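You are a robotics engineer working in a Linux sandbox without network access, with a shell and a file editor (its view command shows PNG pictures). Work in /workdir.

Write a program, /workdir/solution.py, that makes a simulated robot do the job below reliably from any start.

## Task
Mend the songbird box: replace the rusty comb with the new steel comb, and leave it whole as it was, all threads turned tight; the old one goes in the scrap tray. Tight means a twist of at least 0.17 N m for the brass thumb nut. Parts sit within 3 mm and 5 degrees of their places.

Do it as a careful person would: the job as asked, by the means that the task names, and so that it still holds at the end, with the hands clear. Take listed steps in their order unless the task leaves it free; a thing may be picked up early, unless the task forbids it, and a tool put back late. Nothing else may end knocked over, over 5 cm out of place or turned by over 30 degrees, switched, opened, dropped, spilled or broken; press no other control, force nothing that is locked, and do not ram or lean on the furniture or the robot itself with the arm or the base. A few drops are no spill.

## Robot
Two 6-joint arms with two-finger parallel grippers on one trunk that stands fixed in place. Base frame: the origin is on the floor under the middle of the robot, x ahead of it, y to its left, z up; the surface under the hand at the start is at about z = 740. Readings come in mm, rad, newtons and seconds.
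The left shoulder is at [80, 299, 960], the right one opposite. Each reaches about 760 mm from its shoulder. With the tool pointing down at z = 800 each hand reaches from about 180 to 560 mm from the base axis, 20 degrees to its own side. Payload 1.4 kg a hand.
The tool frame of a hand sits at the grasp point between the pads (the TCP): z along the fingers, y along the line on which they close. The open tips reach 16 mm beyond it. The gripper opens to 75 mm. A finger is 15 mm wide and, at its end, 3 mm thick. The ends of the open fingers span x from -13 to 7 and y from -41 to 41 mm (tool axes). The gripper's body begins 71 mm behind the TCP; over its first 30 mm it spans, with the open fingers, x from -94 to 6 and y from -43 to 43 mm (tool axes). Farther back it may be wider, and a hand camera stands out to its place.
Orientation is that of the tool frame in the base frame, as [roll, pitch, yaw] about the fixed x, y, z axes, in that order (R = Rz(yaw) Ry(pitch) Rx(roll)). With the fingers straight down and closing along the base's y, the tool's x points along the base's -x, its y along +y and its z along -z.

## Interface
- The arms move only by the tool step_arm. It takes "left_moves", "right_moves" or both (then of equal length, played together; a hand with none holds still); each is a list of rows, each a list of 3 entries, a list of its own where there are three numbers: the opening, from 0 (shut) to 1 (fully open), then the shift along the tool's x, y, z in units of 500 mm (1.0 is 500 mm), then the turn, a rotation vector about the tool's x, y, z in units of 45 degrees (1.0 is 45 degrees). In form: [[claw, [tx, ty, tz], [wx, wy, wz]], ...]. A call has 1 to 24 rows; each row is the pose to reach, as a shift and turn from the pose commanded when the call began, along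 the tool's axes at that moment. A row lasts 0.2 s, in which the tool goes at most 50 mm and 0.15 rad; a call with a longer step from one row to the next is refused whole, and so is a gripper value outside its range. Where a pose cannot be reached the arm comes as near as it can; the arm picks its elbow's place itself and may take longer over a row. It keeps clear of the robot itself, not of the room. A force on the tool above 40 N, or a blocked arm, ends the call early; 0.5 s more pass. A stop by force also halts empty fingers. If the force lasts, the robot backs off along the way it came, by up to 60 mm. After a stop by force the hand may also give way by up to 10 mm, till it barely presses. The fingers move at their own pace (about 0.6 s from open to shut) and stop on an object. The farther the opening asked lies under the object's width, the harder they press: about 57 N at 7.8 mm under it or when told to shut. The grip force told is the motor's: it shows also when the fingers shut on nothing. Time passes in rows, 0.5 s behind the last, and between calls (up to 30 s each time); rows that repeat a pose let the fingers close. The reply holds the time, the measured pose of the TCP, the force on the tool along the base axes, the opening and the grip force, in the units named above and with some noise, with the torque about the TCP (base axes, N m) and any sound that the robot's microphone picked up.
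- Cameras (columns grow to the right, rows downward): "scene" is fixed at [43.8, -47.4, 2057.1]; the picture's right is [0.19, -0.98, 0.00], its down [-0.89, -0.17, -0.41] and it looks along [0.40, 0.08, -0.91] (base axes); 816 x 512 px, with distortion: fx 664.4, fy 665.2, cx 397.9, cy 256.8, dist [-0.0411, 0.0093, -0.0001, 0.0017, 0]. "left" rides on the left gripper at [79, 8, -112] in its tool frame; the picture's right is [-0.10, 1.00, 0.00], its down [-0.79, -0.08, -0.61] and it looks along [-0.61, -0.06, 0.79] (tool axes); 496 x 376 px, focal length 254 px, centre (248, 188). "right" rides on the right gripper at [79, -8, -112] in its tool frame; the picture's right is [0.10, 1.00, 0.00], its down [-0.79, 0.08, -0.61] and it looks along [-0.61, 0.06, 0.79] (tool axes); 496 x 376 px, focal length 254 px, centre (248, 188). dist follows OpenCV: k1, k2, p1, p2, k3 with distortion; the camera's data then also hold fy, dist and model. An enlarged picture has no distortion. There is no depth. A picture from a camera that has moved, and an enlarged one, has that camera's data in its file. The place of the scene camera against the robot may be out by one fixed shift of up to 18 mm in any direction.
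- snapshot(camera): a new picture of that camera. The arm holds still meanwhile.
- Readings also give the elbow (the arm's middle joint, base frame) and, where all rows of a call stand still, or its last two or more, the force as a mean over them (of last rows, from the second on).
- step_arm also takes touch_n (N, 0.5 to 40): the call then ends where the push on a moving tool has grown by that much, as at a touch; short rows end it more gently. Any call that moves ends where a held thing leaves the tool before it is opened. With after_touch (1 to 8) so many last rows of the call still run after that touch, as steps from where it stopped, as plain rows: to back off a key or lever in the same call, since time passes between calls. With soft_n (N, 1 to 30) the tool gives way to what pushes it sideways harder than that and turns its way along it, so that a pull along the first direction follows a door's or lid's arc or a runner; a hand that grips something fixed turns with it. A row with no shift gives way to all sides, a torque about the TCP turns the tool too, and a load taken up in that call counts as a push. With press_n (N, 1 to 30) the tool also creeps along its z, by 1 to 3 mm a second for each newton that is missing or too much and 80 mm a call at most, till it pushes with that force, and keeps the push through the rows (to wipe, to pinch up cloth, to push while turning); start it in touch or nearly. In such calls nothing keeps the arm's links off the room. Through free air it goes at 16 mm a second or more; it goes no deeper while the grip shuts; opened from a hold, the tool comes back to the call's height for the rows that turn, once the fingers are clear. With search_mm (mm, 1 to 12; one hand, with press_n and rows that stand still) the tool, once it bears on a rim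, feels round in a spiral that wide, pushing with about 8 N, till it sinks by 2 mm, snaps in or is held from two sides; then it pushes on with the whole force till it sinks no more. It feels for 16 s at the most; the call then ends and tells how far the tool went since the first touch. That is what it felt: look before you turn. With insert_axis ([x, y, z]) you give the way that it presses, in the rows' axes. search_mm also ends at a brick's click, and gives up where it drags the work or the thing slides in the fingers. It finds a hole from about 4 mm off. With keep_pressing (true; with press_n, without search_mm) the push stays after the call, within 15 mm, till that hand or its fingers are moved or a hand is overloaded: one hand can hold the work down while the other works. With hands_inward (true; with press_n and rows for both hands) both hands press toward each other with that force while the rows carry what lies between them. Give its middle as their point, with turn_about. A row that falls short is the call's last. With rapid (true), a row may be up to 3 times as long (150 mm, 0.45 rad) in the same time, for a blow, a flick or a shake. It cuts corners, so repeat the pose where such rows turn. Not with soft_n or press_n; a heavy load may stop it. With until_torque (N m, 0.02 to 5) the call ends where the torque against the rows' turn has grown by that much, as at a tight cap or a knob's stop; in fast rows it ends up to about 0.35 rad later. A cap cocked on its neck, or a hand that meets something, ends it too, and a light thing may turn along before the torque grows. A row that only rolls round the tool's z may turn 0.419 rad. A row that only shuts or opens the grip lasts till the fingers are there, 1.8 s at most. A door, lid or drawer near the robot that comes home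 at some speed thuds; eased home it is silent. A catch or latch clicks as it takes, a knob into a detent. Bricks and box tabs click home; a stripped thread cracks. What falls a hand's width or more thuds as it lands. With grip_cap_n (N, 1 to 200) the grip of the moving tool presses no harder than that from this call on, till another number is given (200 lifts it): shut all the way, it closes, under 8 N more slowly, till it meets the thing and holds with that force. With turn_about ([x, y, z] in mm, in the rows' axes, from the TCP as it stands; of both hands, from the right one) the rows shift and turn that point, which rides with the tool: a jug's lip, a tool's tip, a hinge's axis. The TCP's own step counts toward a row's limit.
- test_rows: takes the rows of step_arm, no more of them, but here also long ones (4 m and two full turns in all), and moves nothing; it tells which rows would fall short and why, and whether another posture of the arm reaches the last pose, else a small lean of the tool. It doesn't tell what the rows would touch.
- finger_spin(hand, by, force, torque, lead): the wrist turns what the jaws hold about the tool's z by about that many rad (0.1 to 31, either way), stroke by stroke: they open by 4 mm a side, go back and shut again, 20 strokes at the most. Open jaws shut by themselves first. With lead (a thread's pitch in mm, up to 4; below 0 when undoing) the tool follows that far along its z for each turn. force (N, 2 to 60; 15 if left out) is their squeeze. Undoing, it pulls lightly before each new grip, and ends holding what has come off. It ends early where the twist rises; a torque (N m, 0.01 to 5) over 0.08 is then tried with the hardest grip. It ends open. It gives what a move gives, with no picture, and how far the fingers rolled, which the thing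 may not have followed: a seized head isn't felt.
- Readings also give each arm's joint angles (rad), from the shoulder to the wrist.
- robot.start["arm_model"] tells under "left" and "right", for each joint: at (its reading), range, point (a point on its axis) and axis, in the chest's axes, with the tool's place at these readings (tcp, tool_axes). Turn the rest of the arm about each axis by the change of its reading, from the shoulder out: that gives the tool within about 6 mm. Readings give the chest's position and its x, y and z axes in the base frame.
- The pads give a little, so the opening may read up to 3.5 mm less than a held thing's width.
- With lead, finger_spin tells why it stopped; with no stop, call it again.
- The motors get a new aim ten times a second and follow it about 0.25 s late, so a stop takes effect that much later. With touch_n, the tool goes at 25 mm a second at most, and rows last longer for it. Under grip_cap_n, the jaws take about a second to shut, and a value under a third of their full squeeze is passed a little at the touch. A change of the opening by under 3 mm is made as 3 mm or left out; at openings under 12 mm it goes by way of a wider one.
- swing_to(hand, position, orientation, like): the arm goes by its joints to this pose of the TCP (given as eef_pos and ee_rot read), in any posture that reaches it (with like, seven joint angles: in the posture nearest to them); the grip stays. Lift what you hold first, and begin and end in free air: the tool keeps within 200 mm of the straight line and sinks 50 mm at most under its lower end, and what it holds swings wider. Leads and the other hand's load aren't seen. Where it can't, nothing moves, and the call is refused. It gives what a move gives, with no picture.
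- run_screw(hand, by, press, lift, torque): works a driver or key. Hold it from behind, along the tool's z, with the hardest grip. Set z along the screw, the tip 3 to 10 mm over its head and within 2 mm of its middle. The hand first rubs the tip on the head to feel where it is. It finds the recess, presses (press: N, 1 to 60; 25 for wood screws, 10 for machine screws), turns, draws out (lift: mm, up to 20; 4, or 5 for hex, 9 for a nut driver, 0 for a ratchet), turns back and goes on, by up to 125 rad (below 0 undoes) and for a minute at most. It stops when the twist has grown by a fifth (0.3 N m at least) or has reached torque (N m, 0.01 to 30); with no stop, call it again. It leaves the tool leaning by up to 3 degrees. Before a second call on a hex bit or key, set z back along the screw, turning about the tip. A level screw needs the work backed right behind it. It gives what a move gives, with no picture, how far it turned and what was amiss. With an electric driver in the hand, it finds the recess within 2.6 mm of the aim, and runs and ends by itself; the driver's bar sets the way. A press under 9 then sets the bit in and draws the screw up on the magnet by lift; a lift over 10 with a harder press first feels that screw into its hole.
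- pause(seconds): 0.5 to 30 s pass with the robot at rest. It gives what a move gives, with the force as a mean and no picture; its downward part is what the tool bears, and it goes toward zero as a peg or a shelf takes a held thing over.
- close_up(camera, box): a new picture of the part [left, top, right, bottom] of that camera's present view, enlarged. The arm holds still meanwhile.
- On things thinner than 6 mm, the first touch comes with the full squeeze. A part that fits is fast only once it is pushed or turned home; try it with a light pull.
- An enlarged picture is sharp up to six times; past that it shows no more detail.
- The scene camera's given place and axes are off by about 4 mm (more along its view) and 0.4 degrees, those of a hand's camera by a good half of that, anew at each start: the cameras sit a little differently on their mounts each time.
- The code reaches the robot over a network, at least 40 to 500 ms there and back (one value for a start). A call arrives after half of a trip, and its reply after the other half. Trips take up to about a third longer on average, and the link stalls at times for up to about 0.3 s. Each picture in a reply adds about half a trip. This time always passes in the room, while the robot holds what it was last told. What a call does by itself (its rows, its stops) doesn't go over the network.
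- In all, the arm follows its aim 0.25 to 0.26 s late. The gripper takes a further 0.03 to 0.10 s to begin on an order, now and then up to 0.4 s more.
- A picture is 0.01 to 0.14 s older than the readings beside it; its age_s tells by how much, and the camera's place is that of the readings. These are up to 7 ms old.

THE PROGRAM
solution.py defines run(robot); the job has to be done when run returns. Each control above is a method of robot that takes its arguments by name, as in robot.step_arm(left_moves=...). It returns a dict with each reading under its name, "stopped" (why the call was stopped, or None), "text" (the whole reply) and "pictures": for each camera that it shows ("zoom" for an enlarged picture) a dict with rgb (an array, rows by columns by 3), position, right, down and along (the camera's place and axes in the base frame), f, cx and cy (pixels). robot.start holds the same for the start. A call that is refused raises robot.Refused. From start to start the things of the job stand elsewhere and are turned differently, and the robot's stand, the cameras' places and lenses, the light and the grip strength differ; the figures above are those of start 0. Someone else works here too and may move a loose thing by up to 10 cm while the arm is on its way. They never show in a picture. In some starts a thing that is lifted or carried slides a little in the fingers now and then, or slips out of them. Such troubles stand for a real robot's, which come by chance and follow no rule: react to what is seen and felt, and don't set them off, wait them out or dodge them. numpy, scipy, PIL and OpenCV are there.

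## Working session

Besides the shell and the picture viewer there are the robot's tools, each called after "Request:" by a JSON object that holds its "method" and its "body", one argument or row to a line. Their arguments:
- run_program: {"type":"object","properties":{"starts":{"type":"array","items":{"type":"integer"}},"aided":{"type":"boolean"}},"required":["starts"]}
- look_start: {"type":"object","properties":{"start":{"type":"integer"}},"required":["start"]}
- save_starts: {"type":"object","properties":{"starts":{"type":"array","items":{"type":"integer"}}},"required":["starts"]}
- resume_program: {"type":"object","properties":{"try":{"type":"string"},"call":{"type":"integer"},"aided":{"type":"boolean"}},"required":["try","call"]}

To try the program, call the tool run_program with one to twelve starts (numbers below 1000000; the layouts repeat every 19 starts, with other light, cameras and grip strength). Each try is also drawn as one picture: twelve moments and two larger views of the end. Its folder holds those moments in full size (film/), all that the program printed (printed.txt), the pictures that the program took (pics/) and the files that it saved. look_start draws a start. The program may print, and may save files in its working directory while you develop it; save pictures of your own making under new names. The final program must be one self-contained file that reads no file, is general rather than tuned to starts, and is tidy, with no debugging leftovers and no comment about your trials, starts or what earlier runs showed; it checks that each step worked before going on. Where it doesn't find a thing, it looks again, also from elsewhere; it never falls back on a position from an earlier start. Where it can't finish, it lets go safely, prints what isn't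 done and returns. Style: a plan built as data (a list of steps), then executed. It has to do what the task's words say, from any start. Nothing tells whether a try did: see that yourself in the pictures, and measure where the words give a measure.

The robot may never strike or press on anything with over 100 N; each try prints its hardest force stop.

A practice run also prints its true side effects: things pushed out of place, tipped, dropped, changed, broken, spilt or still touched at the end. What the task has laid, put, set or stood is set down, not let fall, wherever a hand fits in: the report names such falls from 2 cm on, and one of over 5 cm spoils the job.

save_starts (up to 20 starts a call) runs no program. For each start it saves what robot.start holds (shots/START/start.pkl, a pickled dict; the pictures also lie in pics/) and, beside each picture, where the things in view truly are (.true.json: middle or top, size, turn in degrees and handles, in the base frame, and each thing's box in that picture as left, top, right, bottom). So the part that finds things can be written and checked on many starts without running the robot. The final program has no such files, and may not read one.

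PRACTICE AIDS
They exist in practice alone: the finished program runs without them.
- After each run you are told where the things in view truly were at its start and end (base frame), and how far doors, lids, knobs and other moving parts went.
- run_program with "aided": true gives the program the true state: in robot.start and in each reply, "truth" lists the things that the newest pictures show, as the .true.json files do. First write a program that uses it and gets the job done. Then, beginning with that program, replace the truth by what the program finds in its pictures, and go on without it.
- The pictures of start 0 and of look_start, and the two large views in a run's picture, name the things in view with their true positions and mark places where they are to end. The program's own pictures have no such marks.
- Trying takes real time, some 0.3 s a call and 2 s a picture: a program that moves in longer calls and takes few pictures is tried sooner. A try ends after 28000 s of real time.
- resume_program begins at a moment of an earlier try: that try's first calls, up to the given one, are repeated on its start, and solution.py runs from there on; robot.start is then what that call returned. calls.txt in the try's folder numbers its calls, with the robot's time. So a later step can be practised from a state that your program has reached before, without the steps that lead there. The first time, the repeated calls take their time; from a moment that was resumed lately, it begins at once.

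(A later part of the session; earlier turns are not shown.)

```bash
cd /workdir && cat src/e_bench.py src/f_look.py
```

```text
# ---------------------------------------------------------------- moving among the things

NEAR_EDGE = 200.0
REACH = 690.0
STAND = Thing([Block((-200, -420, TABLE - 50), (160, 420, TABLE + 125))], 360)


def box_points(low, high, step=16):
    grid = np.meshgrid(*[np.linspace(a, b, int((b - a) / step) + 2) for a, b in zip(low, high)])
    return np.stack(grid, axis=-1).reshape(-1, 3)


def hand_points(width):
    """Points that fill the hand: fingers, body and camera."""
    fingers = [a + share * (b - a) for body in gripper_bodies(width)[:4] for a in body for b in body for share in (0, 0.4)]
    return np.vstack([np.unique(np.round(fingers), axis=0), box_points((-94, -45, -190), (6, 45, -71), 24),
                      box_points((6, -20, -150), (105, 36, -92), 20)])


def facing(hand):
    """The heading of a hand, as tool takes it."""
    return np.arctan2(-hand[0, 1], hand[1, 1]) / DEG


class Bench:
    """What is where, and how the left hand gets about between it all.

    Each thing is seated on the box, lying by itself, held or lost.
    """

    def __init__(self, robot):
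        self.robot, self.arm = robot, Arm(robot, "left")
        self.calibration, self.places = self.arm.calibration, self.arm.calibration.places
        self.shoulder = self.arm.kinematics.points[0, :2]
        self.seated = {name: part.seat for name, part in PARTS.items() if name != "steel comb"}
        self.lying, self.lost = set(), {}
        self.held, self.hold, self.pinch = None, None, None
        self.shunned, self.outlines = [], {}

    def where(self, name):
        return self.places["box"] @ self.seated[name] if name in self.seated else self.places[name]

    def known(self):
        return self.lying | set(self.seated if "box" in self.lying else ())

    def lose(self, name, point):
        self.lying.discard(name)
        self.seated.pop(name, None)
        self.lost[name] = point

    def over_box(self, point, margin=0.0):
        return "box" in self.lying and np.all(
            np.abs(apply(inv(self.places["box"]), point)[:2]) < THINGS["box"].high[:2] + margin)

    def box_levels(self):
        """The heights at which something that has fallen onto the box may lie."""
        return [94] if "cover" in self.seated else [30, 44, 58]

    def ceiling(self):
        """The height that the hand keeps above while a thing is lost."""
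        tops = [self.box_levels()[-1] + THINGS[name].high[2] + 25 for name, last in self.lost.items()
                if last is not None and self.over_box(last, 40)]
        return TABLE + (max([135] + tops) if self.lost else 0)

    def bearing(self, point):
        return np.arctan2(*(point[:2] - self.shoulder)[::-1]) / DEG

    def gap(self, points, ignore=()):
        """The least distance from the points to the things and to the robot's own stand."""
        return min([STAND.gap(pose(), points)]
                   + [THINGS[name].gap(self.where(name), points) for name in self.known() - set(ignore)])

    def cloud(self, hands, width):
        """Points that fill the hand at each of these poses."""
        if round(width) not in self.outlines:
            self.outlines[round(width)] = hand_points(width)
        return np.vstack([apply(hand, self.outlines[round(width)]) for hand in hands])

    def clearance(self, hands):
        """The least gap between the hand, with what it holds, at these poses and the table or the things on it."""
        points = self.cloud(hands, self.arm.opening)
        if self.held:
            load = box_points(PARTS[self.held].low, PARTS[self.held].high)
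            points = np.vstack([points, *[apply(hand @ self.hold, load) for hand in hands]])
        return min(self.gap(points), points[:, 2].min() - TABLE)

    def travel(self, goal):
        """Goes to a pose in free air, over whatever stands between; a long way leads over any loose part."""
        arm, kinematics = self.arm, self.arm.kinematics
        ends, least = [arm.T, goal], self.ceiling()
        if np.linalg.norm(ends[0][:2, 3] - goal[:2, 3]) > 80:
            tops = [PARTS[name].span(self.places[name])[1] for name in self.lying & set(PARTS)]
            least = max(least, max(tops, default=TABLE) + 30 + (PARTS[self.held].grip if self.held else 0))
        for height in np.linspace(max(min(T[2, 3] for T in ends), least), TABLE + 335, 18):
            tops = [arm.as_read(raised(T, max(0, height - T[2, 3]))) for T in ends]
            first, last = (kinematics.inverse(T, bend=0.6)[0] for T in tops)
            joints = np.linspace(first, last, int(np.abs((last - first) * [2, 2, 2, 1, 1, 1]).max() / 0.12) + 2)
            path = [kinematics.forward(q)[0] for q in joints]
            if self.clearance([T @ self.calibration.error(q) for T, q in zip(path, joints)]) > 22:
                break
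        arm.glide(path + [arm.as_read(goal)], pace=40)
        self.check()

    def check(self):
        """Raises where the last move lost what the hand held or was stopped."""
        arm, name = self.arm, self.held
        if name and arm.stopped:
            arm.send([arm.aim] * 3)
            arm.stopped = arm.stopped or "a move was cut short"
        if name and abs(arm.width - self.pinch.width) > 4:
            self.held = None
            self.lose(name, (arm.T @ self.hold)[:3, 3])
            raise Trouble(f"the {name} slipped out of the fingers")
        if arm.stopped:
            raise Trouble(f"the arm was stopped: {arm.stopped}")


# ---------------------------------------------------------------- seeing and finding

OUTLOOKS = [(560, 220, 480), (580, 440, 380), (560, -10, 400), (560, 240, 340), (380, 440, 380), (380, 220, 380),
            (380, 0, 380), (420, 600, 380)]
SHIFTED = spread((9, 9, 0), (0, 0, 6))
FLAT, ASKEW = spread((12, 12, 0.3), (0.05, 0.05, 6)), spread(4.5, 8)
SURE, LIKELY = 0.52, 0.45  # merits of a fit to a thing that is sought
SHOWS = 0.3  # share of its edges that a thing shows where it is expected


class Lookout(Bench):
    def shape(self, name, without=None):
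        """A thing's shape; the box's includes those of its parts that show."""
        if name != "box":
            return THINGS[name].shape
        outside = [n for n in self.seated if n in ("cover", "dome") or n == "bird" and "dome" not in self.seated]
        names, shape = (outside, BASE + POST) if "cover" in self.seated else (self.seated, BASE + POST + WORKS)
        return shape + [piece for n in names if n != without for piece in placed(PARTS[n].shape, self.seated[n])]

    def pictures(self, name, focus=None, radius=55):
        """Views of a thing: a close-up of a small one; of a large one the whole picture and a close-up of focus."""
        arm, thing = self.arm, THINGS[name]
        T, cov, _ = self.calibration.expect(name, arm.q, arm.reading)
        if thing.radius < 60:
            return [arm.close_up(apply(T, thing.middle), thing.radius + 6 + 2 * np.sqrt(cov[0, 0] + cov[1, 1]))]
        return [arm.view()] + ([] if focus is None else [arm.close_up(apply(T, focus), radius)])

    def sight(self, name, views, without=None):
        """Lays a thing's shape onto the views and, if it fits, corrects its place and the hand's."""
        arm = self.arm
        T, cov, H = self.calibration.expect(name, arm.q, arm.reading)
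        others = [(PARTS[self.held].shape, self.hold)] if self.held else []
        if without:
            others.append((PARTS[without].shape, T @ self.seated[without]))
        fit = Fit(views, self.shape(name, without), T, cov, others)
        if fit.share < 0.56:
            shifted = Fit(views, fit.shape, T, cov + SHIFTED, others)
            if shifted.share > max(0.5, fit.share + 0.1) and shifted.count > 0.6 * fit.count:
                self.calibration.loosen(name, SHIFTED)
                fit = shifted
        fit.good = fit.share > SHOWS and fit.count > 40
        if fit.good:
            self.calibration.learn(fit, H)
        return fit

    def expect_at_place(self, name, views):
        if not self.sight(name, views).good:
            self.lose(name, self.places[name][:3, 3])
            raise Trouble(f"the {name} is not where it was")

    def look_at(self, name):
        """Looks at a thing where it is, on the box or off it."""
        if name in self.seated:
            self.expect_at_place("box", self.pictures("box", apply(self.seated[name], (0, 0, PARTS[name].grip))))
        else:
            self.expect_at_place(name, self.pictures(name))

    def inspect(self, views=None):
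        """Measures how the held part sits in the fingers, which it may have slid in."""
        arm, part = self.arm, PARTS[self.held]
        views = views or [arm.view() if part.radius > 60 else arm.close_up(apply(self.hold, part.middle), part.radius + 8)]
        carry = adjoint(inv(self.hold) @ pose((0, 0, 10)))
        roll = spread(0, (0, 0, 4 if self.held == "bird" else 0))
        fit, slid, far = (Fit(views, part.shape, self.hold, carry @ cov @ carry.T + roll) for cov in (
            spread((0.8, 0.5, 0.8), 0.35), spread((3, 1, 3), (1.5, 5, 1.5)), spread((6, 1, 6), (2, 15, 2))))
        for other in (slid, far):
            if other.score > fit.score + 0.1 * other.count:
                fit = other
        if fit.share > SHOWS:
            self.hold = fit.T
        return fit

    def learn_camera(self):
        """Finds where the hand's camera sits from the outline of the fingers."""
        arm = self.arm
        arm.set_opening(45)
        views = [arm.view(bare=True), arm.view([160, 120, 336, 253], bare=True)]
        fit = Fit(views[:1], finger_outline(arm.width), np.eye(4), spread(2.5, 0.2))
        fit = Fit(views, finger_outline(arm.width), fit.T, spread(1.5, 0.2))
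        if fit.share < 0.45:
            raise Trouble("the hand's camera does not show the fingers")
        arm.mount = inv(fit.T) @ arm.mount
        return fit

    def view_from(self, target, distance, turn=0.0, pitch=20.0):
        """Goes where the camera shows the target clear of the fingers, as nearly as asked as the arm can."""
        options = [(abs(p - pitch) + abs(d - distance) / 5 + abs(t - turn) / 2, p, d, t) for p in range(0, 46, 5)
                   for d in distance * np.array([0.8, 1, 1.2, 1.5]) for t in {turn, turn / 2, 0}]
        for _, p, d, t in sorted(options):
            axes = tool((0, 0, 0), self.bearing(target) + t, p)[:3, :3]
            hand = pose(target - axes @ (d * np.array([-0.36, -0.06, 0.93]) + [79, 8, -112]), axes)
            if hand[0, 3] < 600 and hand[1, 3] > -130 and hand[2, 3] > self.ceiling() and self.arm.room(hand) > 0.05 \
                    and self.clearance([hand]) > 30:
                self.travel(hand)
                return True
        return False

    def scan(self, name, view, centre, on_box, tiles):
        """Scored poses of a thing that lies round centre, on the table or on the box, by the edges in the view."""
        thing, shape, back, tile = THINGS[name], self.shape(name), inv(self.arm.T), 130
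        rests = thing.rests[:1] if self.lost[name] is None else thing.rests
        heights = self.box_levels() if on_box else [6 * (name == "steel comb")]
        for index, height, rest in itertools.product(np.ndindex(tiles, tiles), heights, rests):
            middle = np.r_[centre[:2] + (np.array(index) - (tiles - 1) / 2) * tile, TABLE + height]
            scale = np.linalg.norm(apply(back, middle) - view.mount[:3, 3]) / view.f
            slack = max(thing.radius / 16, 1.3 * scale)
            steps = np.arange(-tile / 2, tile / 2, 1.4 * slack)
            spots = middle + np.stack(np.meshgrid(steps, steps, [0]), axis=-1).reshape(-1, 3)
            spots = spots[view.shows(view.pixels(apply(back, spots))) & (spots[:, 0] > NEAR_EDGE - 30)
                          & (np.linalg.norm(spots[:, :2] - self.shoulder, axis=1) < REACH)]
            period = thing.symmetry if abs(rest[2, 2]) > 0.9 else 360
            turns = int(period * DEG * thing.radius / (2 * slack)) + 1 if len(spots) else 0
            for yaw in np.linspace(-period / 2, period / 2, turns, endpoint=False):
                T = level(*spots.mean(axis=0), yaw) @ rest
                marks = Marks(view, shape, back @ T, (), 2 * slack / scale, whole=True)
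                value = marks.likeness(back @ T, (spots - spots.mean(axis=0)) @ T[:3, :3], round(2 * slack / scale) / 2)
                yield value.max(), level(*spots[value.argmax()], yaw) @ rest

    def guesses(self, name, view, centre, on_box, tiles, count):
        """The likeliest poses from a scan: at different places or, within one tile, also differently turned."""
        thing, found = THINGS[name], []
        for _, T in sorted(self.scan(name, view, centre, on_box, tiles), key=lambda row: -row[0]):
            apart = [(np.linalg.norm(apply(T, thing.middle) - apply(other, thing.middle)),
                      np.linalg.norm(rotvec(inv(T) @ other)) / DEG) for other in found]
            if len(found) < count and all(way > 40 if tiles > 1 else way > thing.radius / 4 or turn > 25 for way, turn in apart):
                found.append(T)
        return found

    def masked_view(self):
        """A picture in which the box and the parts whose places are known are blanked out."""
        back = inv(self.arm.T)
        hidden = [apply(back @ self.where(name), box_points(low, high, 999))
                  for name in self.known() - {"tray"} for low, high in THINGS[name].bulk]
        if self.held:
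            hidden.append(apply(self.hold, box_points(PARTS[self.held].low, PARTS[self.held].high, 999)))
        view = self.arm.view()
        view.blank([corners for corners in hidden if apply(inv(view.mount), corners)[:, 2].min() > 30])
        return view

    def plausible(self, name, T):
        """Whether a part at T would rest on the table or the box, and not be one of the others."""
        part = PARTS[name]
        lowest, middle = part.span(T)[0] - TABLE, apply(T, part.middle)
        if self.over_box(middle):
            rests = self.box_levels()[0] - 12 < lowest < self.box_levels()[-1] + 25
        else:
            rests = -7 < lowest < 14 and max(rest[2, :3] @ T[2, :3] for rest in part.rests) > np.cos(30 * DEG)
        return rests and all(
            np.linalg.norm(apply(self.where(other), PARTS[other].middle) - middle) > 0.6 * min(part.radius, PARTS[other].radius)
            for other in self.known() & set(PARTS))

    def identify(self, name, guess):
        """The best fit of a thing about the guess, in a close-up, or None.

        It lies flat on the table and the right way up, unless the picture clearly shows otherwise.
        """
        arm, thing, fits = self.arm, THINGS[name], []
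        middle = apply(guess, thing.middle)
        on_box, seen = name in PARTS and self.over_box(middle), apply(inv(arm.T), middle)
        view = arm.close_up(seen, 1.2 * thing.radius + 25)
        coarse = view.reduced(max(1, int(thing.radius / 28 * view.f / np.linalg.norm(seen - view.mount[:3, 3]))))
        for T in self.guesses(name, coarse, middle, on_box, 1, 4 if self.lost[name] is None else 8):
            tip = adjoint(pose(axes=T[:3, :3].T))
            for cov in [tip @ FLAT @ tip.T] * (not on_box) + [ASKEW] * (name in PARTS):
                if cov is not ASKEW:
                    T = raised(T, TABLE - thing.span(T)[0])
                self.calibration.place(name, T, cov)
                fit = Fit([view], self.shape(name), *self.calibration.expect(name, arm.q, arm.reading)[:2])
                fit.supposed, fit.merit = (T, cov), fit.merit / thing.clarity - max(0.0, 4 * thing.off_colour(fit) - 0.25)
                fit.weight = fit.evidence() * (0.85 if cov is ASKEW else 1) * (0.93 if lean(T) > 1 else 1)
                log("    guess", cov is not ASKEW, txt(T), "->", txt(arm.T @ fit.T), f"{fit.merit:.2f} {fit.weight:.0f}", fit.count) #dev
                if name not in PARTS or self.plausible(name, arm.T @ fit.T):
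                    fits.append(fit)
        close = [fit for fit in fits if all(fit.merit > other.merit - 0.15 for other in fits)]
        return max(close, key=lambda fit: fit.weight, default=None)

    def second_look(self, name, T):
        """Goes nearer to what may be a lost thing, and to another side; gives the best fit there, if any."""
        middle, last = apply(T, THINGS[name].middle), self.lost.pop(name)
        self.calibration.place(name, T, ASKEW)
        self.lying.add(name)
        try:
            there = self.view_from(middle, 190 + 1.1 * THINGS[name].radius, turn=25 if middle[1] < self.shoulder[1] else -25)
        finally:
            self.lose(name, last)
        return self.identify(name, T) if there else None

    def accept(self, name, fit, merit):
        """Notes a lost thing as found by this fit, if that has the merit."""
        if not fit or fit.merit < merit:
            return False
        self.calibration.place(name, *fit.supposed)
        if self.sight(name, fit.views).good:
            self.places[name] = raised(self.places[name], max(0.0, TABLE - THINGS[name].span(self.places[name])[0]))
            self.lying.add(name)
            del self.lost[name]
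        return name in self.lying

    def outlooks(self, name, side):
        """Where to look for a thing, as (target, distance, turn): first where it was last or else on the given side."""
        last = self.lost[name]
        if last is None:
            order = sorted(OUTLOOKS, key=lambda outlook: (outlook[0] < 500, -side * outlook[1]))
        else:
            order = [(*last[:2] + 45 * unit(last[:2] - self.shoulder), 400),
                     *sorted(OUTLOOKS, key=lambda outlook: np.linalg.norm(last[:2] - outlook[:2]))]
        outlooks = [(np.array([x, y, TABLE]), distance, 0) for x, y, distance in order]
        if name in PARTS and last is not None and self.over_box(last, 60):
            top = apply(self.places["box"], self.box_levels()[-1] * UP)
            outlooks[1:1] = [(top, 320, turn) for turn in (-50, 50)]
        return outlooks

    def find(self, name, side=0):
        """Searches for a thing; a likely fit is taken only after a second look."""
        arm, doubts = self.arm, []
        self.lost.setdefault(name, None)
        if not self.held:
            arm.opening = 0
        for target, distance, turn in self.outlooks(name, side):
            on_box, fits = target[2] > TABLE, []
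            if self.view_from(target, distance, turn, pitch=np.interp(target[0], (300, 560), (5, 25))):
                view = arm.close_up(apply(inv(arm.T), target), 130) if on_box else self.masked_view()
                for guess in self.guesses(name, view, target, on_box, 2 if on_box else 5, 6):
                    fits += filter(None, [self.identify(name, guess)])
                    if fits and fits[-1].merit > 0.6:
                        break
            best = max(fits, key=lambda fit: fit.merit, default=None)
            fit = best and best.merit > 0.36 and self.second_look(name, arm.T @ best.T)
            if self.accept(name, fit, SURE):
                return
            if fit and fit.merit > LIKELY - 0.05:
                doubts.append((fit.merit, len(doubts), arm.T @ fit.T))
        if not doubts or not self.accept(name, self.second_look(name, max(doubts)[2]), LIKELY):
            raise Trouble(f"the {name} is nowhere to be seen")

    def survey_box(self):
        """Looks at the box from several sides, which also shows how the hand is off its readings."""
        for turn, pitch in ((-40, 15), (10, 35), (55, 20)):
            self.view_from(apply(self.places["box"], (0, 0, 70)), 325, turn, pitch)
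            self.look_at("box")
```

```bash
cd /workdir && cat src/g_handle.py
```

```text
# ---------------------------------------------------------------- taking and setting down

def most_upright(grasp):
    """The axes nearest to upright with which a hand at this grasp can set a part down."""
    slant = np.arccos(np.clip(-grasp[2, 2], -1, 1)) / DEG
    if slant < 44:
        return np.eye(3)
    return rot((slant - 40) * DEG * unit(np.cross(grasp[:3, 2], -UP) + 1e-9 * Y))


class Handling(Lookout):
    def headroom(self, name, T, hand):
        """How far the hand must rise from this pose for its tips to be over a part at T."""
        return PARTS[name].span(T)[1] - apply(hand, TIP * UP)[2] + 2

    def approach(self, name, grasp, pinch=None):
        """Brings the open fingers down round a part, looking at it on the way."""
        arm, self.pinch = self.arm, pinch or PARTS[name].pinches[0]
        above = self.headroom(name, self.where(name), self.where(name) @ grasp)
        arm.opening = self.pinch.width + 13
        self.travel(raised(self.where(name) @ grasp, above + 35))
        self.look_at(name)
        for height, pace in ((above + 4, 15), (0, 8)):
            goal = raised(self.where(name) @ grasp, height)
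            arm.go(raised(goal, arm.T[2, 3] - goal[2, 3]), goal, pace=pace)
            self.check()
            self.look_at(name)
        arm.settle(self.where(name) @ grasp, within=1.2)

    def grip(self, name):
        """Shuts the fingers on a part, again and higher up where they catch what it sits on."""
        arm, width = self.arm, self.pinch.width
        arm.set_opening(0, grip_cap_n=PARTS[name].squeeze)
        for _ in range(2):
            if arm.width > width + 1.2:
                arm.set_opening(arm.width + 8)
                arm.glide([raised(arm.aim, 2.5)], pace=2.5, rest=2)
                arm.set_opening(0)
        if abs(arm.width - width) > 2.5:
            self.lose(name, self.where(name)[:3, 3])
            raise Trouble(f"the fingers missed the {name}")

    def carry(self, name, hand):
        """Notes that the part, gripped with the hand at that pose, is squared up by the pads and goes with them."""
        hold = inv(hand) @ self.where(name)
        point, axis = apply(hold, self.pinch.point), self.pinch.axis
        across = unit(Y - hold[1, 2] * hold[:3, 2]) if axis is None else hold[:3, :3] @ axis
        square = turning(across, np.sign(across[1]) * Y)
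        self.held, self.hold = name, pose(point * [1, 0, 1], square) @ pose(-point) @ hold
        self.seated.pop(name, None)
        self.lying.discard(name)

    def lift(self, name, height):
        """Grips a part and lifts it straight up; the pull grows by steps till the part comes."""
        arm = self.arm
        self.grip(name)
        start = arm.T
        for pull in range(12, 110, 8):
            arm.go(raised(start, pull), pace=4, rest=2)
            if arm.T[2, 3] - start[2, 3] > 7 or arm.stopped:
                break
        else:
            arm.go(start, pace=8)
            raise Trouble(f"the {name} does not come off")
        self.carry(name, start)
        self.check()
        arm.go(raised(start, max(height, arm.T[2, 3] - start[2, 3])), pace=8)
        self.check()
        self.inspect()

    def take_off(self, name):
        part = PARTS[name]
        self.approach(name, part.grasp(part.yaw, part.pitch, along=part.along))
        self.lift(name, part.free + 15)

    def usable(self, hand, width, ignore=(), room=0.1, gap=8):
        """Whether the hand can go straight down to this pose, within its reach and clear of the things around."""
        hands = [raised(hand, height) for height in (0, 15, 45)]
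        points = self.cloud(hands, width)
        return points[:, 2].min() > TABLE - 1 and self.gap(points, ignore) > gap \
            and all(self.arm.room(T) > room for T in hands[::2])

    def choose_grasp(self, name, ignore=()):
        """The most natural way to take a part that lies on the table, or None."""
        part, place = PARTS[name], self.where(name)
        bearing = self.bearing(place[:3, 3])
        turns = range(0, 360, 15) if part.symmetry == 0 else (0, 180)
        keeps_turn = name in ("steel comb", "bird", "cover", "bar", "dome")
        options = [(3 * abs(bank) + 4 * abs(skew) + abs(pitch - part.pitch) + abs(along - part.along)
                    + (70 * (turn != 0) if keeps_turn else abs(wrap(heading(place) + turn - bearing)) / 5),
                    part.yaw + turn + skew, pitch, bank, along)
                   for turn in turns for pitch in {part.pitch, 0, 22, 30, 36, 42} for bank in (0, -8, 8, -16, 16)
                   for skew in ((0, -15, 15, -30, 30) if name in ("bird", "cover") else (0,))
                   for along in ({part.along, -20, 0} if name.endswith(("comb", "bar")) else (0,))]
        for room, gap in ((0.12, 8), (0.02, 2)):
            for _, yaw, pitch, bank, along in sorted(options):
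                grasp = part.grasp(yaw, pitch, bank, along)
                if abs(wrap(heading(place) + yaw - bearing)) < 140 \
                        and self.usable(place @ grasp, part.width + 13, [name, *ignore], room, gap):
                    return grasp
        return None

    def righting_grasp(self, name):
        """The grasp and pinch for a part in any pose with which it can be set down most nearly upright."""
        part, place, options = PARTS[name], self.where(name), []
        for pinch in part.pinches:
            axes = [rot(a * DEG * UP) @ Y for a in range(0, 360, 15)] if pinch.axis is None else [pinch.axis, -pinch.axis]
            for (x, y, z), pitch, depth in itertools.product(axes @ place[:3, :3].T, (-38, -25, 0, 15, 30, 44), (8, 12)):
                if abs(z) < 0.65:
                    bank = np.arcsin(z) / DEG
                    hand = pinching(apply(place, pinch.point), np.arctan2(-x, y) / DEG, pitch, bank, depth)
                    left = lean(most_upright(inv(place) @ hand))
                    turn = abs(wrap(facing(hand) - self.bearing(place[:3, 3])))
                    cost = left + abs(bank) / 2 + abs(pitch - 15) / 8 + depth + turn / 30
                    options.append((cost, len(options), hand, pinch))
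        for room, gap in ((0.1, 1.5), (0.02, 0.2)):
            for _, _, hand, pinch in sorted(options):
                if self.usable(hand, pinch.width + 13, (), room, gap):
                    return inv(place) @ hand, pinch
        self.lose(name, place[:3, 3])
        raise Trouble(f"the {name} lies where the fingers can't take it")

    def stand_up(self, name):
        """Brings a part that has fallen over or onto the box upright on the table, a quarter turn at a time."""
        for _ in range(5):
            if lean(self.where(name)) < 25 and not self.over_box(apply(self.where(name), PARTS[name].middle)):
                return
            self.approach(name, *self.righting_grasp(name))
            self.lift(name, 25)
            self.set_down(self.parking())
        raise Trouble(f"the {name} does not stand up")

    def pick_up(self, name):
        """Takes a part from the table; another one that is in the hand's way is first put elsewhere."""
        self.stand_up(name)
        grasp = self.choose_grasp(name)
        if grasp is None:
            for other in sorted(self.lying & set(PARTS) - {name, "rusty comb"}):
                if self.choose_grasp(name, [other]) is not None and self.choose_grasp(other) is not None:
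                    self.shunned.append(self.where(other)[:3, 3])
                    self.pick_up(other)
                    self.set_down(self.parking())
                    return self.pick_up(name)
            self.lose(name, self.where(name)[:3, 3])
            raise Trouble(f"the {name} lies out of reach")
        self.approach(name, grasp)
        self.lift(name, 25)

    def lower(self, goal, lag=5.0, most=25.0):
        """Lowers the held part to the goal and on till something bears it; tells by how much it ends above it."""
        arm, hand = self.arm, goal @ inv(self.hold)
        for depth in np.arange(lag + 2, most + 1, 5):
            arm.go(raised(hand, -depth), pace=4, rest=2)
            self.check()
            if arm.T[2, 3] - hand[2, 3] + depth > lag:
                break
        return arm.T[2, 3] - hand[2, 3]

    def let_go(self):
        """Eases off the push, opens and rises clear; gives the pose where the part was left."""
        arm, name = self.arm, self.held
        arm.glide([raised(arm.reading, -1)], pace=5)
        left = arm.T @ self.hold
        arm.set_opening(self.pinch.width + 11)
        self.held = None
        arm.go(raised(arm.T, self.headroom(name, left, arm.T) + 12), pace=8)
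        return left

    def set_down(self, spot):
        """Sets the held part down at a spot on a level surface, and sees how it lies there."""
        name = self.held
        self.travel(raised(spot, 25) @ inv(self.hold))
        self.inspect()
        self.arm.go(raised(spot, 8) @ inv(self.hold), pace=8, rest=0)
        if self.lower(spot) > 9:
            self.shunned.append(spot[:3, 3])
            raise Trouble(f"something is in the way of the {name}")
        left = self.let_go()
        flat = PARTS[name].span(spot)[0] < TABLE + 1
        if flat and lean(spot) > 10:
            self.lose(name, apply(left, PARTS[name].middle))
            return self.find(name)
        self.lying.add(name)
        self.calibration.place(name, level(*left[:2, 3], TABLE if flat else TABLE + TRAY_FLOOR, heading(left)),
                               spread((4, 4, 0.2), (0.1, 0.1, 3)) if flat else spread((4, 4, 1), (1, 1, 3)))
        self.look_at(name)

    def lanes(self):
        """Points that the hand will sweep where it has to work low: at the comb's seat, the tray and the new comb."""
        old, new = PARTS["rusty comb"], PARTS["steel comb"]
        grasp = old.grasp(0, old.pitch, along=old.along)
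        hands = [self.places["box"] @ old.seat @ grasp]
        if "rusty comb" in self.seated:
            hands += [self.tray_spot(inv(grasp)) @ grasp @ pose((0, side, 0)) for side in (-12, 12)]
        if "steel comb" in self.lying:
            place = self.places["steel comb"]
            hands += [place @ new.grasp(turn, 40) for turn in (0, 180)
                      if abs(wrap(heading(place) + turn - self.bearing(place[:3, 3]))) < 110]
        return self.cloud(hands, 30)

    def parking(self, grasp=None):
        """A free spot for the held part, near the box and out of the hand's way; if it can, it allows the given grasp.

        A part that can't be stood upright as it is held is laid with its top where the hand can get over it.
        """
        part, lanes = PARTS[self.held], self.lanes()
        body, holds = box_points(part.low, part.high, 25), [inv(self.hold)] + ([] if grasp is None else [grasp])
        rest, options = part.resting(most_upright(holds[0])), []
        for x, y, turn in itertools.product(range(270, 471, 25), range(-60, 571, 30), range(-90, 91, 30)):
            point = np.array([x, y, TABLE])
            bearing = self.bearing(point)
            spot = level(*point, bearing + turn - facing(rest @ holds[0])) @ rest
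            turns = [abs(wrap(facing(spot @ hand) - bearing)) for hand in holds]
            if max(turns) < 100 and all(np.linalg.norm(point - other) > 40 + part.radius for other in self.shunned):
                far = np.linalg.norm(point[:2] - self.places["box"][:2, 3]) + max(0, 340 - x)
                outward = max(0, spot[:2, 2] @ unit(point[:2] - self.shoulder))
                options.append((far + sum(turns) + 300 * outward, len(options), spot))
        for margin in (45, 25, 10):
            for _, _, spot in sorted(options):
                points = apply(spot, body)
                if points[:, 0].min() > NEAR_EDGE and self.gap(points) > margin and part.gap(spot, lanes) > margin * 0.6 \
                        and all(self.usable(raised(spot @ hand, 6 * (lean(rest) > 1)), self.pinch.width + 13, room=0.15,
                                            gap=margin * 0.6) for hand in holds):
                    return spot
        if grasp is not None:
            return self.parking()
        raise Trouble(f"there is no room to put the {self.held} down")

    def tray_spot(self, hold):
        """The old comb's pose in the tray, its far end raised only if the hand can't reach otherwise."""
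        part, middle = PARTS["rusty comb"], self.places["tray"][:3, 3]
        back = level(0, 0, 0, -facing(inv(hold))) @ pose((0, -part.middle[1], 0))
        heel = pose((part.low[0], 0, 0))
        for tilt, short, turn in itertools.product(range(0, 33, 4), (0, 10), (0, -15, 15, -30, 30)):
            spot = level(*middle[:2], TABLE + TRAY_FLOOR, self.bearing(middle) + turn) @ pose((-short, 0, 0)) \
                @ heel @ pose(axes=rot([0, -tilt * DEG, 0])) @ inv(heel) @ back
            if self.usable(spot @ inv(hold), part.width + 11, ["tray"], room=0.01):
                return spot
        raise Trouble("the tray is out of reach")
```

```bash
cd /workdir && cat src/h_fit.py src/y_plan.py
```

```text
# ---------------------------------------------------------------- fitting parts on the box

ASIDE = [(0, 0), (0, 0), (-1.2, 0), (1.2, 0), (0, -1.2), (0, 1.2), (0, 0), (-2.4, 0), (2.4, 0), (0, -2.4), (0, 2.4)]


class Fitting(Handling):
    def __init__(self, robot):
        super().__init__(robot)
        self.amiss = set()  # nuts that are on their studs the wrong way

    def height_over(self, seat):
        return (inv(self.places["box"] @ seat) @ self.arm.T @ self.hold)[2, 3]

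    def hand_over(self, seat, height):
        return raised(self.places["box"] @ seat, height) @ inv(self.hold)

    def seat_for_held(self, yaw=None):
        """The held part's seat; a round part's is turned so that the hand faces along yaw."""
        part = PARTS[self.held]
        turn = (part.yaw if yaw is None else yaw) - facing(inv(self.hold))
        return part.seat @ level(0, 0, 0, 0 if part.symmetry else turn)

    def held_handily(self):
        """Whether the held part can go on the box as it is gripped."""
        part, seat = PARTS[self.held], self.seat_for_held()
        hand = seat @ inv(self.hold)
        bank, pitch = np.arcsin(abs(hand[2, 1])) / DEG, np.arcsin(-hand[2, 0]) / DEG
        return abs(wrap(facing(hand) - part.yaw)) < 20 and bank < 10 and abs(pitch - part.pitch) < 12 \
            and all(self.arm.room(self.hand_over(seat, height)) > 0.05 for height in (0, part.free + 16))

    def line_up(self, seat):
        """Measures the box and the held part in the same pictures; the cover hides the box."""
        part = PARTS[self.held]
        if self.held == "cover":
            self.inspect()
            return
        views = self.pictures("box", apply(seat, (0, 0, part.entry)), min(part.radius + 12, 60))
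        self.inspect(views)
        self.expect_at_place("box", views)

    def peer_round(self, seat):
        """Measures the box from both sides of the held cover."""
        for side in (-1, 1):
            self.travel(self.hand_over(pose((-70, 175 * side, 0)) @ seat, PARTS["cover"].free))
            self.expect_at_place("box", [self.arm.view()])

    def feel_down(self, seat, depth):
        """Lowers the held part till it catches or is within depth of its seat; tells whether it got there."""
        part, height, last = PARTS[self.held], self.height_over(seat), np.inf
        while depth < height < last - 1:
            self.arm.go(self.hand_over(seat, min(height, part.entry) - 9), pace=2.5, rest=2)
            self.check()
            height, last = self.height_over(seat), height
            log(f"    height {height:.1f}") #dev
        return height <= depth

    def thread_on(self, seat, depth):
        """Brings the held part onto what takes it, to within depth of its seat; where it catches, it is tried aside."""
        arm, part = self.arm, PARTS[self.held]
        if self.held == "cover":
            self.peer_round(seat)
        self.travel(self.hand_over(seat, part.free + 16))
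        self.line_up(seat)
        for x, y in ASIDE:
            aim = pose((x, y, 0)) @ seat
            arm.go(self.hand_over(aim, part.entry + 6), pace=8)
            self.check()
            self.line_up(seat)
            arm.settle(self.hand_over(aim, part.entry + 3), within=0.6)
            log("    peck", x, y, (inv(self.places["box"]) @ arm.T @ self.hold)[:2, 3] - seat[:2, 3]) #dev
            if self.feel_down(aim, depth):
                return
        raise Trouble(f"the {self.held} does not go on")

    def snap_home(self, seat):
        """Pushes the held part ever harder till it is heard to take."""
        arm = self.arm
        for push in range(8, 125, 6):
            arm.go(self.hand_over(seat, -push), pace=3, rest=2)
            if re.search("snap|click", arm.text):
                return
            self.check()
            if arm.force[2] > 33:
                break
        arm.go(self.hand_over(seat, 0), pace=6)
        raise Trouble(f"the {self.held} does not click home")

    def gauge(self, name, cov, share=SHOWS):
        """Measures a part on the box; gives its pose beside its seat, or None if it doesn't show there."""
        part, seat = PARTS[name], self.seated[name]
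        views = self.pictures("box", apply(seat, part.middle), np.clip(part.radius + 12, 45, 60))
        box = self.sight("box", views, without=name)
        fit = Fit(views, part.shape, box.T @ seat, cov, [(self.shape("box", name), box.T)])
        log(f"    gauge {name} share {fit.share:.2f} n {fit.count}", as_nudge(inv(box.T @ seat) @ fit.T) / SIX) #dev
        return inv(box.T @ seat) @ fit.T if box.good and fit.share > share and fit.count > 40 else None

    def check_seat(self, name):
        """Sees that a part sits in its place, from a second side if it doesn't seem to."""
        part, seat = PARTS[name], self.seated[name]
        for turn in (None, -20, 35):
            if turn:
                self.view_from(apply(self.where(name), part.middle), 170 + 1.2 * part.radius, turn, 25)
            off = self.gauge(name, spread((1.2, 1.2, 2), (1, 1, 3)))
            if off is not None and np.linalg.norm(off[:3, 3]) < 2.5 and lean(off) < 2.5 \
                    and (abs(heading(off)) < 3.5 or not part.symmetry):
                return
        if off is None:
            self.lose(name, self.where(name)[:3, 3])
        else:
            self.seated[name] = seat @ off
        raise Trouble(f"the {name} does not sit in its place")

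    def seen_on_box(self, name):
        """Looks whether a part that was lost close to its seat is there, or has stuck on its way down."""
        part, last = PARTS[name], self.lost[name]
        seat = raised(part.seat, min(part.entry / 2, 5))
        if last is None or np.linalg.norm((self.places["box"] @ seat)[:2, 3] - last[:2]) > 40:
            return False
        self.seated[name] = seat
        self.view_from(apply(self.where(name), part.middle), 170 + 1.2 * part.radius, -20, 25)
        off = self.gauge(name, spread((1.5, 1.5, max(3, part.entry / 3)), (3, 3, 6)), share=0.45)
        if off is None:
            self.lose(name, last)
        else:
            self.seated[name] = seat @ off
            del self.lost[name]
        return off is not None

    # ------------------------------------------------------------ the nuts

    def nut_pose(self, name, yaw, rise=0.0):
        part = PARTS[name]
        return raised(self.places["box"] @ self.seated.get(name, part.seat) @ part.grasp(yaw, part.pitch), rise)

    def nut_height(self, name):
        return self.seated[name][2, 3] - PARTS[name].seat[2, 3]

    def swing(self, name):
        """The widest range of headings through which the hand can turn a nut."""
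        yaws = [yaw for yaw in range(-100, 91, 5) if self.arm.room(self.nut_pose(name, yaw)) > 0.13]
        if len(yaws) < 12:
            raise Trouble(f"the {name} is out of reach")
        return yaws[0], yaws[-1]

    def arc(self, name, start, end, step, rise=0.0):
        """The rows that turn the hand about a nut's axis; the last is repeated."""
        shares = [*np.linspace(0, 1, int(abs(end - start) / step) + 2)[1:], 1]
        return [self.arm.as_read(self.nut_pose(name, start + share * (end - start), rise * share)) for share in shares]

    def gauge_nut(self, name):
        """Corrects the height of a nut on its stud, as reckoned from its turns, by a picture."""
        off = self.gauge(name, spread((0.2, 0.2, 1.2), 0.1))
        if off is not None:
            self.seated[name] = raised(self.seated[name], off[2, 3])
        log(f"    nut height {self.nut_height(name):.2f}") #dev

    def reach_round(self, name, start):
        """Sets the open fingers round a nut, facing along start."""
        part = PARTS[name]
        self.approach(name, part.grasp(0, part.pitch))
        for here, there in ((0, -start), (-start, start)) if start < 0 else ((0, start),):
            self.arm.send(self.arc(name, here, np.clip(there, *self.swing(name)), 20), rapid=True)
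            self.gauge_nut(name)

    def swing_back(self, name, here, start):
        """Lets go of a nut and turns the hand back for the next stroke."""
        rows = [self.arm.as_read(self.nut_pose(name, here))] * 2 + self.arc(name, here, start, 24)
        self.arm.send(rows, [0] + [PARTS[name].width + 11] * (len(rows) - 1), rapid=True)
        self.check()

    def draw_off(self, name):
        """Pulls lightly at the gripped nut, and lifts it off its stud if it is free."""
        arm, low = self.arm, self.arm.T
        arm.go(raised(low, 13), pace=6, rest=2)
        if arm.T[2, 3] - low[2, 3] > 3.5:
            self.carry(name, low)
            arm.go(raised(low, 25), pace=8)
            self.check()
            self.inspect()
        return self.held == name

    def unscrew(self, name):
        """Turns a nut off stroke by stroke; near the thread's end it is tried with a pull after each."""
        arm, (start, end) = self.arm, self.swing(name)
        rise = THREAD_PITCH * (end - start) / 360
        self.reach_round(name, start)
        for count in range(int((5 + max(0.0, LOOSE - self.nut_height(name))) / rise)):
            self.grip(name)
            yaw = end if count or self.nut_height(name) < LOOSE else start
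            if yaw == end:
                arm.send(self.arc(name, start, end, 10, rise), rapid=True)
                self.check()
                self.seated[name] = raised(self.seated[name], rise)
            loose = self.nut_height(name) >= LOOSE or name in self.amiss
            if loose and self.draw_off(name):
                return
            self.swing_back(name, yaw, start)
            if loose or count % 3 == 0:
                self.gauge_nut(name)
        raise Trouble(f"the {name} does not come off")

    def start_nut(self):
        """Sets the held nut on its stud and gives it a first turn."""
        arm, name, part = self.arm, self.held, PARTS[self.held]
        end, start = self.swing(name)
        seat = self.seat_for_held(start)
        self.thread_on(seat, 7.5)
        self.lower(self.places["box"] @ raised(seat, 4.5))
        turn = [arm.as_read(self.hand_over(seat @ level(0, 0, 0, a), 0)) for a in np.linspace(0, end - start, 20)]
        arm.send(turn + turn[-1:], rapid=True, until_torque=0.25)
        height, here = self.height_over(seat), facing(inv(self.places["box"]) @ arm.T)
        self.held, self.seated[name] = None, raised(part.seat, np.clip(height, 4, 5))
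        self.swing_back(name, here, start)

    def wind(self, name, start, end):
        """One stroke down the thread, which ends early where the nut resists; gives the heading that it got to."""
        arm = self.arm
        self.grip(name)
        arm.send(self.arc(name, start, end, 10, THREAD_PITCH * (end - start) / 360), rapid=True, until_torque=0.2)
        yaw = facing(inv(self.places["box"]) @ arm.T)
        self.seated[name] = raised(self.seated[name], THREAD_PITCH * (yaw - start) / 360)
        return yaw

    def tighten(self, name, yaw, end, drag):
        """Twists a nut up step by step; gives the heading that it got to and the twist beyond the wrist's drag."""
        twist = 0.0
        while yaw > end + 4 and twist < TIGHT:
            yaw -= 6
            self.arm.glide([self.arm.as_read(self.nut_pose(name, yaw))], rest=3)
            self.check()
            twist = max(twist, self.arm.torque[2] - drag)
        return yaw, twist

    def run_down(self, name):
        """Turns a nut that is on its stud down till it is tight, or as tight as the pads can make it."""
        arm, (end, start), drags, stalls = self.arm, self.swing(name), [0.05], 0
        for count in range(int(8 * 360 / THREAD_PITCH / (start - end))):
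            if count % 3 == 0 or stalls:
                self.gauge_nut(name)
            yaw, twist = self.wind(name, start, end), 0.0
            if "torque" not in (arm.stopped or ""):
                drags.append(arm.torque[2])
            else:
                stalls += 1
                if self.nut_height(name) < DOWN:
                    yaw, twist = self.tighten(name, yaw, end, max(0.05, np.median(drags)))
            done = twist >= (TIGHT if stalls < 3 else TIGHT_ENOUGH)
            self.swing_back(name, yaw, yaw if done else start)
            if done:
                self.gauge_nut(name)
                if -SUNK < self.nut_height(name) < DOWN:
                    arm.go(raised(arm.T, 30), pace=8)
                    return
            if done or stalls > 4:
                break
        self.amiss.add(name)
        raise Trouble(f"the {name} does not come tight at its seat")


# ---------------------------------------------------------------- the job

class Job(Fitting):
    """The steps of the job. Each can be begun again from wherever a trouble left it."""

    def get_ready(self):
        Arm(self.robot, "right").go(tool((280, -330, 1000)))
        self.arm.go(tool((300, 400, 1000)), tool((300, 420, 900), 50))
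        self.learn_camera()
        self.arm.go(tool((300, 400, 1000)))

    def locate(self, name, side):
        if name not in self.lying:
            self.find(name, side)
        if name == "box":
            self.survey_box()

    def fetch(self, name):
        if name in self.lying:
            self.pick_up(name)
        elif name in self.seated:
            (self.unscrew if name.endswith("nut") else self.take_off)(name)

    def put_aside(self, name):
        self.fetch(name)
        self.set_down(self.parking())

    def in_tray(self, name):
        return name in self.lying and np.all(
            np.abs(apply(inv(self.places["tray"]) @ self.where(name), PARTS[name].middle)) < (35, 28, 17))

    def scrap(self, name):
        if self.in_tray(name):
            return
        self.fetch(name)
        self.view_from(self.places["tray"][:3, 3], 270, turn=25, pitch=28)
        self.look_at("tray")
        self.travel(raised(self.tray_spot(self.hold), 45) @ inv(self.hold))
        self.look_at("tray")
        self.set_down(self.tray_spot(self.hold))
        if not self.in_tray(name):
            raise Trouble(f"the {name} is not in the tray")

    def fetch_to_fit(self, name):
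        """Takes a part, and takes it anew from the table if the first grip doesn't suit the box."""
        part = PARTS[name]
        self.fetch(name)
        for _ in range(3):
            if not self.held_handily():
                self.set_down(self.parking(part.grasp(part.yaw, part.pitch)))
                self.pick_up(name)

    def put_on(self, name):
        self.fetch_to_fit(name)
        seat = self.seat_for_held()
        if name == "bird":
            self.thread_on(seat, 6)
            self.snap_home(seat)
        else:
            self.thread_on(seat, 2.8)
            height = self.lower(self.places["box"] @ seat)
            if name in ("cover", "dome"):
                self.arm.settle(self.hand_over(seat, height), within=0.7)
        self.let_go()
        self.seated[name] = seat
        self.check_seat(name)

    def screw_on(self, name):
        if name in self.amiss:
            self.put_aside(name)
            self.amiss.remove(name)
            self.lose(name, self.where(name)[:3, 3])
            self.find(name)
        if name in self.seated:
            self.reach_round(name, self.swing(name)[1])
        else:
            self.fetch_to_fit(name)
            self.start_nut()
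        self.run_down(name)

    def withdraw(self):
        self.travel(tool((300, 400, 1000)))

    def get_clear(self):
        """Brings the hand straight up out of whatever it was at, with what it holds or else open."""
        arm = self.arm
        if not self.held:
            arm.glide([arm.reading], pace=6)
            arm.set_opening(min(FULL_OPENING, max(arm.width, 17) + 11))
        rise = 15 + (PARTS[self.held].free if self.held else 45)
        if arm.T[2, 3] < TABLE + 260:
            arm.go(raised(arm.T, rise), pace=8)

    def recover(self, afresh):
        """Gets clear and finds what is lost; to begin afresh, it also puts down what it holds."""
        self.get_clear()
        for name in sorted(self.lost, key=list(THINGS).index):
            if name not in PARTS or not self.seen_on_box(name):
                self.find(name)
        if afresh and self.held:
            self.set_down(self.parking())

    def stand_down(self):
        """Puts down what the hand holds and takes the hand away."""
        for action in (self.get_clear, lambda: self.held and self.set_down(self.parking()), self.withdraw):
            with contextlib.suppress(Trouble, self.robot.Refused):
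                action()


PLAN = [
    ("get the arms and the hand's camera ready", Job.get_ready),
    *[(f"find the {name}", Job.locate, name, side) for name, side in (("box", 0), ("steel comb", 1), ("tray", -1))],
    *[(f"take the {name} off", Job.put_aside, name) for name in ("dome", "bird", "cover", "near nut", "far nut", "bar")],
    ("put the rusty comb in the scrap tray", Job.scrap, "rusty comb"),
    *[(f"put the {name} on", Job.put_on, name) for name in ("steel comb", "bar")],
    *[(f"turn the {name} on tight", Job.screw_on, name) for name in ("far nut", "near nut")],
    *[(f"put the {name} on", Job.put_on, name) for name in ("cover", "bird", "dome")],
    ("take the hand clear", Job.withdraw),
]
ATTEMPTS = 6


def attempt(job, text, action, *arguments):
    """Does one step, again after a trouble; tells whether it was done."""
    for count in range(ATTEMPTS):
        try:
            if count:
                job.recover(afresh=count > 1)
            action(job, *arguments)
            return True
        except (Trouble, job.robot.Refused) as trouble:
            print(f"{text}: {trouble}")
            log("!! TROUBLE", text, trouble) #dev
    return False


def run(robot):
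    job = Job(robot)
    for index, step in enumerate(PLAN):
        if not attempt(job, *step):
            job.stand_down()
            print("Not done:", "; ".join(text for text, *_ in PLAN[index:]))
            return
    print("The box is mended and whole, and the rusty comb lies in the scrap tray.")
```

```bash
cd /workdir && cat src/z_dev.py e8.py; cat sub.py; ls runs | tail -30; df -h /workdir | tail -1
```

```text
import pickle, os, sys, time, traceback
np.set_printoptions(precision=2,suppress=True,linewidth=170)
SIX=np.array([1,1,1,DEG,DEG,DEG])
def realtime():
    open('.t','w').write('x'); return os.stat('.t').st_mtime
class Rec:
    "dev only: logs every call"
    def __init__(s,robot,n=0):
        s.r=robot; s.start=robot.start; s.Refused=robot.Refused; s.n=n
        s.L=[('start',{},s.strip(s.start),None)]; s.n=n; s.f=open('dbg.txt','w'); s.np=0; s.t0=realtime(); s.fits=[]; s.truth={}
        s.note(s.start)
    def note(s,r):
        if r.get('truth'): s.last_truth=r['truth']
        for t in r.get('truth') or []: s.truth[t['name']]=t
    def strip(s,r):
        d={k:v for k,v in r.items() if k!='pictures'}; d['pics']={c:{**{k:v for k,v in p.items() if k!='rgb'}} for c,p in r.get('pictures',{}).items()}; return d
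    def __getattr__(s,name):
        def call(**kw):
            s.n+=1
            r=getattr(s.r,name)(**kw); s.note(r)
            s.L.append((name if name not in('snapshot','close_up') else 'snap',kw,s.strip(r),None))
            if 'left_eef_pos' in r:
                extra=[l for l in r['text'].split('\n') if not l.startswith(('left_','right_','chest','t:','left joints','right joints'))]
                o={k:v for k,v in kw.items() if not k.endswith('_moves') and k not in('rapid','grip_cap_n')}
                s.log(f"#{s.n} {len(kw.get('left_moves',kw.get('right_moves',[])))}r {o or ''} t={r['t']:.0f} p={r['left_eef_pos']} F={np.round(r.get('left_mean force',r['left_contact_force']),1).tolist()} Tz={r['left_ft_torque'][2]} w={r['left_gripper_width']} {' | '.join(extra)}")
            else: s.np+=1
            return r
        return call
    def log(s,*a): print(*a,file=s.f,flush=True)
    def save(s):
        pickle.dump(s.L,open('log.pkl','wb')); pickle.dump(freeze(s.fits),open('fits.pkl','wb'))
def freeze(o,memo=None):
    memo={} if memo is None else memo
    if isinstance(o,Rec): return ('@robot',)
    if isinstance(o,Pinch): return {'@pinch':list(o)}
    if id(o) in memo: return memo[id(o)][0]
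    if isinstance(o,dict):
        d={}; memo[id(o)]=(d,o); d.update({k:freeze(v,memo) for k,v in o.items() if k not in('reply','cache','tone','tensor')}); return d
    if isinstance(o,(list,tuple)): return type(o)(freeze(v,memo) for v in o)
    if globals().get(type(o).__name__) is type(o) and hasattr(o,'__dict__'):
        d={'@':type(o).__name__}; memo[id(o)]=(d,o); d['v']=freeze(o.__dict__,memo); return d
    return o
def thaw(o,robot=None,memo=None):
    memo={} if memo is None else memo
    if isinstance(o,tuple) and len(o)==1 and isinstance(o[0],str) and o[0]=='@robot': return robot
    if id(o) in memo: return memo[id(o)]
    if isinstance(o,dict) and '@pinch' in o: return Pinch(*o['@pinch'])
    if isinstance(o,dict) and '@' in o:
        x=object.__new__(globals()[o['@']]); memo[id(o)]=x; x.__dict__.update(thaw(o['v'],robot,memo)); return x
    if isinstance(o,dict):
        d={}; memo[id(o)]=d; d.update({k:thaw(v,robot,memo) for k,v in o.items()}); return d
    if isinstance(o,(list,tuple)): return type(o)(thaw(v,robot,memo) for v in o)
    return o
REC=[None]
def log(*a): REC[0].log(*a)
_view=Arm.view
def _v(self,*a,**k):
    v=_view(self,*a,**k); v.index=REC[0].np-1; return v
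def _wrapfit(cls,name):
    f=getattr(cls,name)
    def g(self,*a,**k):
        r=f(self,*a,**k); F=r
        if isinstance(F,Fit):
            what=a[0] if a and isinstance(a[0],str) else self.held
            log(f"  {name} {what} fit{len(REC[0].fits)} pic{[getattr(v,'index',-1) for v in F.views]} share={F.share:.2f} n={F.count} d={as_nudge(inv(F.guess)@F.T)/SIX}")
            REC[0].fits.append(dict(what=what,views=[(getattr(v,'index',-1),v.mount) for v in F.views],width=self.arm.width,shape=F.shape,others=F.others,guess=F.guess,prior=F.prior,T=F.T,hand=self.arm.T))
        else: log(f"  {name} {[x for x in a if isinstance(x,(str,int,float))]} -> {r}")
        return r
    setattr(cls,name,g)
def txt(T): return f'({T[0,3]:.0f},{T[1,3]:.0f},{T[2,3]:.0f},{heading(T):.0f}|{lean(T):.0f})'
def dev_run(robot,steps,resume=None,until=None):
    Arm.view=_v
    for n in ('sight','inspect','learn_camera','lower'): _wrapfit(Job,n)
    for n in ('parking','tray_spot'):
        def g(self,*a,f=getattr(Job,n),n=n):
            t=time.process_time(); r=f(self,*a); log(f"  {n} -> {txt(r)} hand {facing(r@inv(self.hold if n=='parking' else a[0])):.0f} {time.process_time()-t:.1f}s"); return r
        setattr(Job,n,g)
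    first=0
    if resume:
        ck=pickle.load(open(f'/workdir/runs/{resume[0]}/ck_{resume[1]}.pkl','rb'))
        rec=REC[0]=Rec(robot,ck['n']); job=thaw(ck['job'],rec); first=int(str(resume[1]).split('r')[0]); job.outlines={}; job.__dict__.setdefault('amiss',set()); job.__dict__.setdefault('pinch',PARTS[job.held or 'bar'].pinches[0])
    else:
        rec=REC[0]=Rec(robot); job=Job(rec)
    now=[first]; rcv=Job.recover
    def ck(tag,text):
        job.outlines={}; pickle.dump(dict(n=rec.n,job=freeze(job)),open(f'ck_{tag}.pkl','wb'))
        log(f"== step {tag} at call {rec.n} real {realtime()-rec.t0:.0f}s cpu {time.process_time():.0f}s: {text}")
    def recover(self,afresh=False): ck(f'{now[0]}r{rec.n}','recover'); rcv(self,afresh)
    Job.recover=recover
    try:
        if resume and 'r' in str(resume[1]):
            try: job.recover()
            except Trouble as e: log('!! TROUBLE',e)
        for i,step in list(enumerate(steps))[first:until]:
            now[0]=i; ck(i,step[0])
            if not attempt(job,*step):
                job.stand_down(); print('NOT DONE',step[0]); break
        else: ck(i+1,'end'); print('done')
    except Exception:
        log(traceback.format_exc()); print(traceback.format_exc()[-600:])
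    finally: rec.save()

# practice only: lets parts fall, to exercise the search and the righting
def told(name):
    key={'dome':'dome','bird':'bird','cover':'cover','bar':'bar','steel comb':'steel','rusty comb':'rusty','near nut':'nut','far nut':'nut'}[name]
    return [(t['name'],np.round(t.get('centre',t.get('top',0))).tolist(),t.get('yaw'),t.get('tilt')) for t in REC[0].truth.values() if key in t['name']]
def fall(name,where,pitch=None,bank=0):
    state=[0]
    def act(job):
        arm=job.arm; part=PARTS[name]
        if not state[0]:
            job.fetch(name); state[0]=1
            if where[0]=='box': goal=apply(job.places['box'],where[1:])
            else: goal=np.r_[job.parking()[:2,3],TABLE+where[1]]
            hand=pinching(goal+part.grip*UP,job.bearing(goal) if where[0]!='box' else part.yaw/2,part.pitch if pitch is None else pitch,bank,0)
            job.travel(hand); arm.set_opening(arm.width+14); arm.set_opening(0); job.check()
        log('   BELIEF',name,txt(job.where(name)),'TRUTH',told(name))
        job.stand_up(name)
        log('   AFTER',name,txt(job.where(name)),'TRUTH',told(name))
    return (f'fall {name} {where} {pitch} {bank}',act)
def run(robot):
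    k=int(abs(robot.start['left_eef_pos'][0])*10)%4
    P=dict((s[0],s) for s in PLAN)
    steps=PLAN[:4]+[P['take the dome off'],fall('bird',('box',20-15*k,-40+25*k,150)),fall('bird',('table',70),bank=15-10*k),P['take the cover off'],
        fall('steel comb',('table',90),pitch=40,bank=(35,-35,20,-20)[k]),fall('steel comb',('box',-10,60-35*k,140)),fall('bird',('box',-25,30-25*k,140)),
        fall('dome',('table',40),pitch=50),P['put the cover on'],P['put the bird on'],P['put the dome on'],PLAN[-1]]
    dev_run(robot,steps,RESUME,None)
RESUME=None
def sub(p,*pairs):
    s=open(p).read()
    for a,b in pairs:
        assert s.count(a)==1,(p,a,s.count(a))
        s=s.replace(a,b)
    open(p,'w').write(s)
def between(p,a,b,new):
    s=open(p).read(); i=s.index(a); j=s.index(b,i) if b else len(s); open(p,'w').write(s[:i]+new+s[j:])
025_start117
025_start118
025_start119
025_start120
025_start121
025_start122
025_start123
025_start124
025_start125
026_start126
026_start127
026_start128
026_start129
026_start130
026_start131
026_start132
026_start133
026_start134
026_start135
026_start136
026_start137
027_start0
027_start1
027_start4
027_start9
028_start0
028_start1
028_start4
028_start9
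029_start4
/dev/vda        252G   12G   71G  14% /
```

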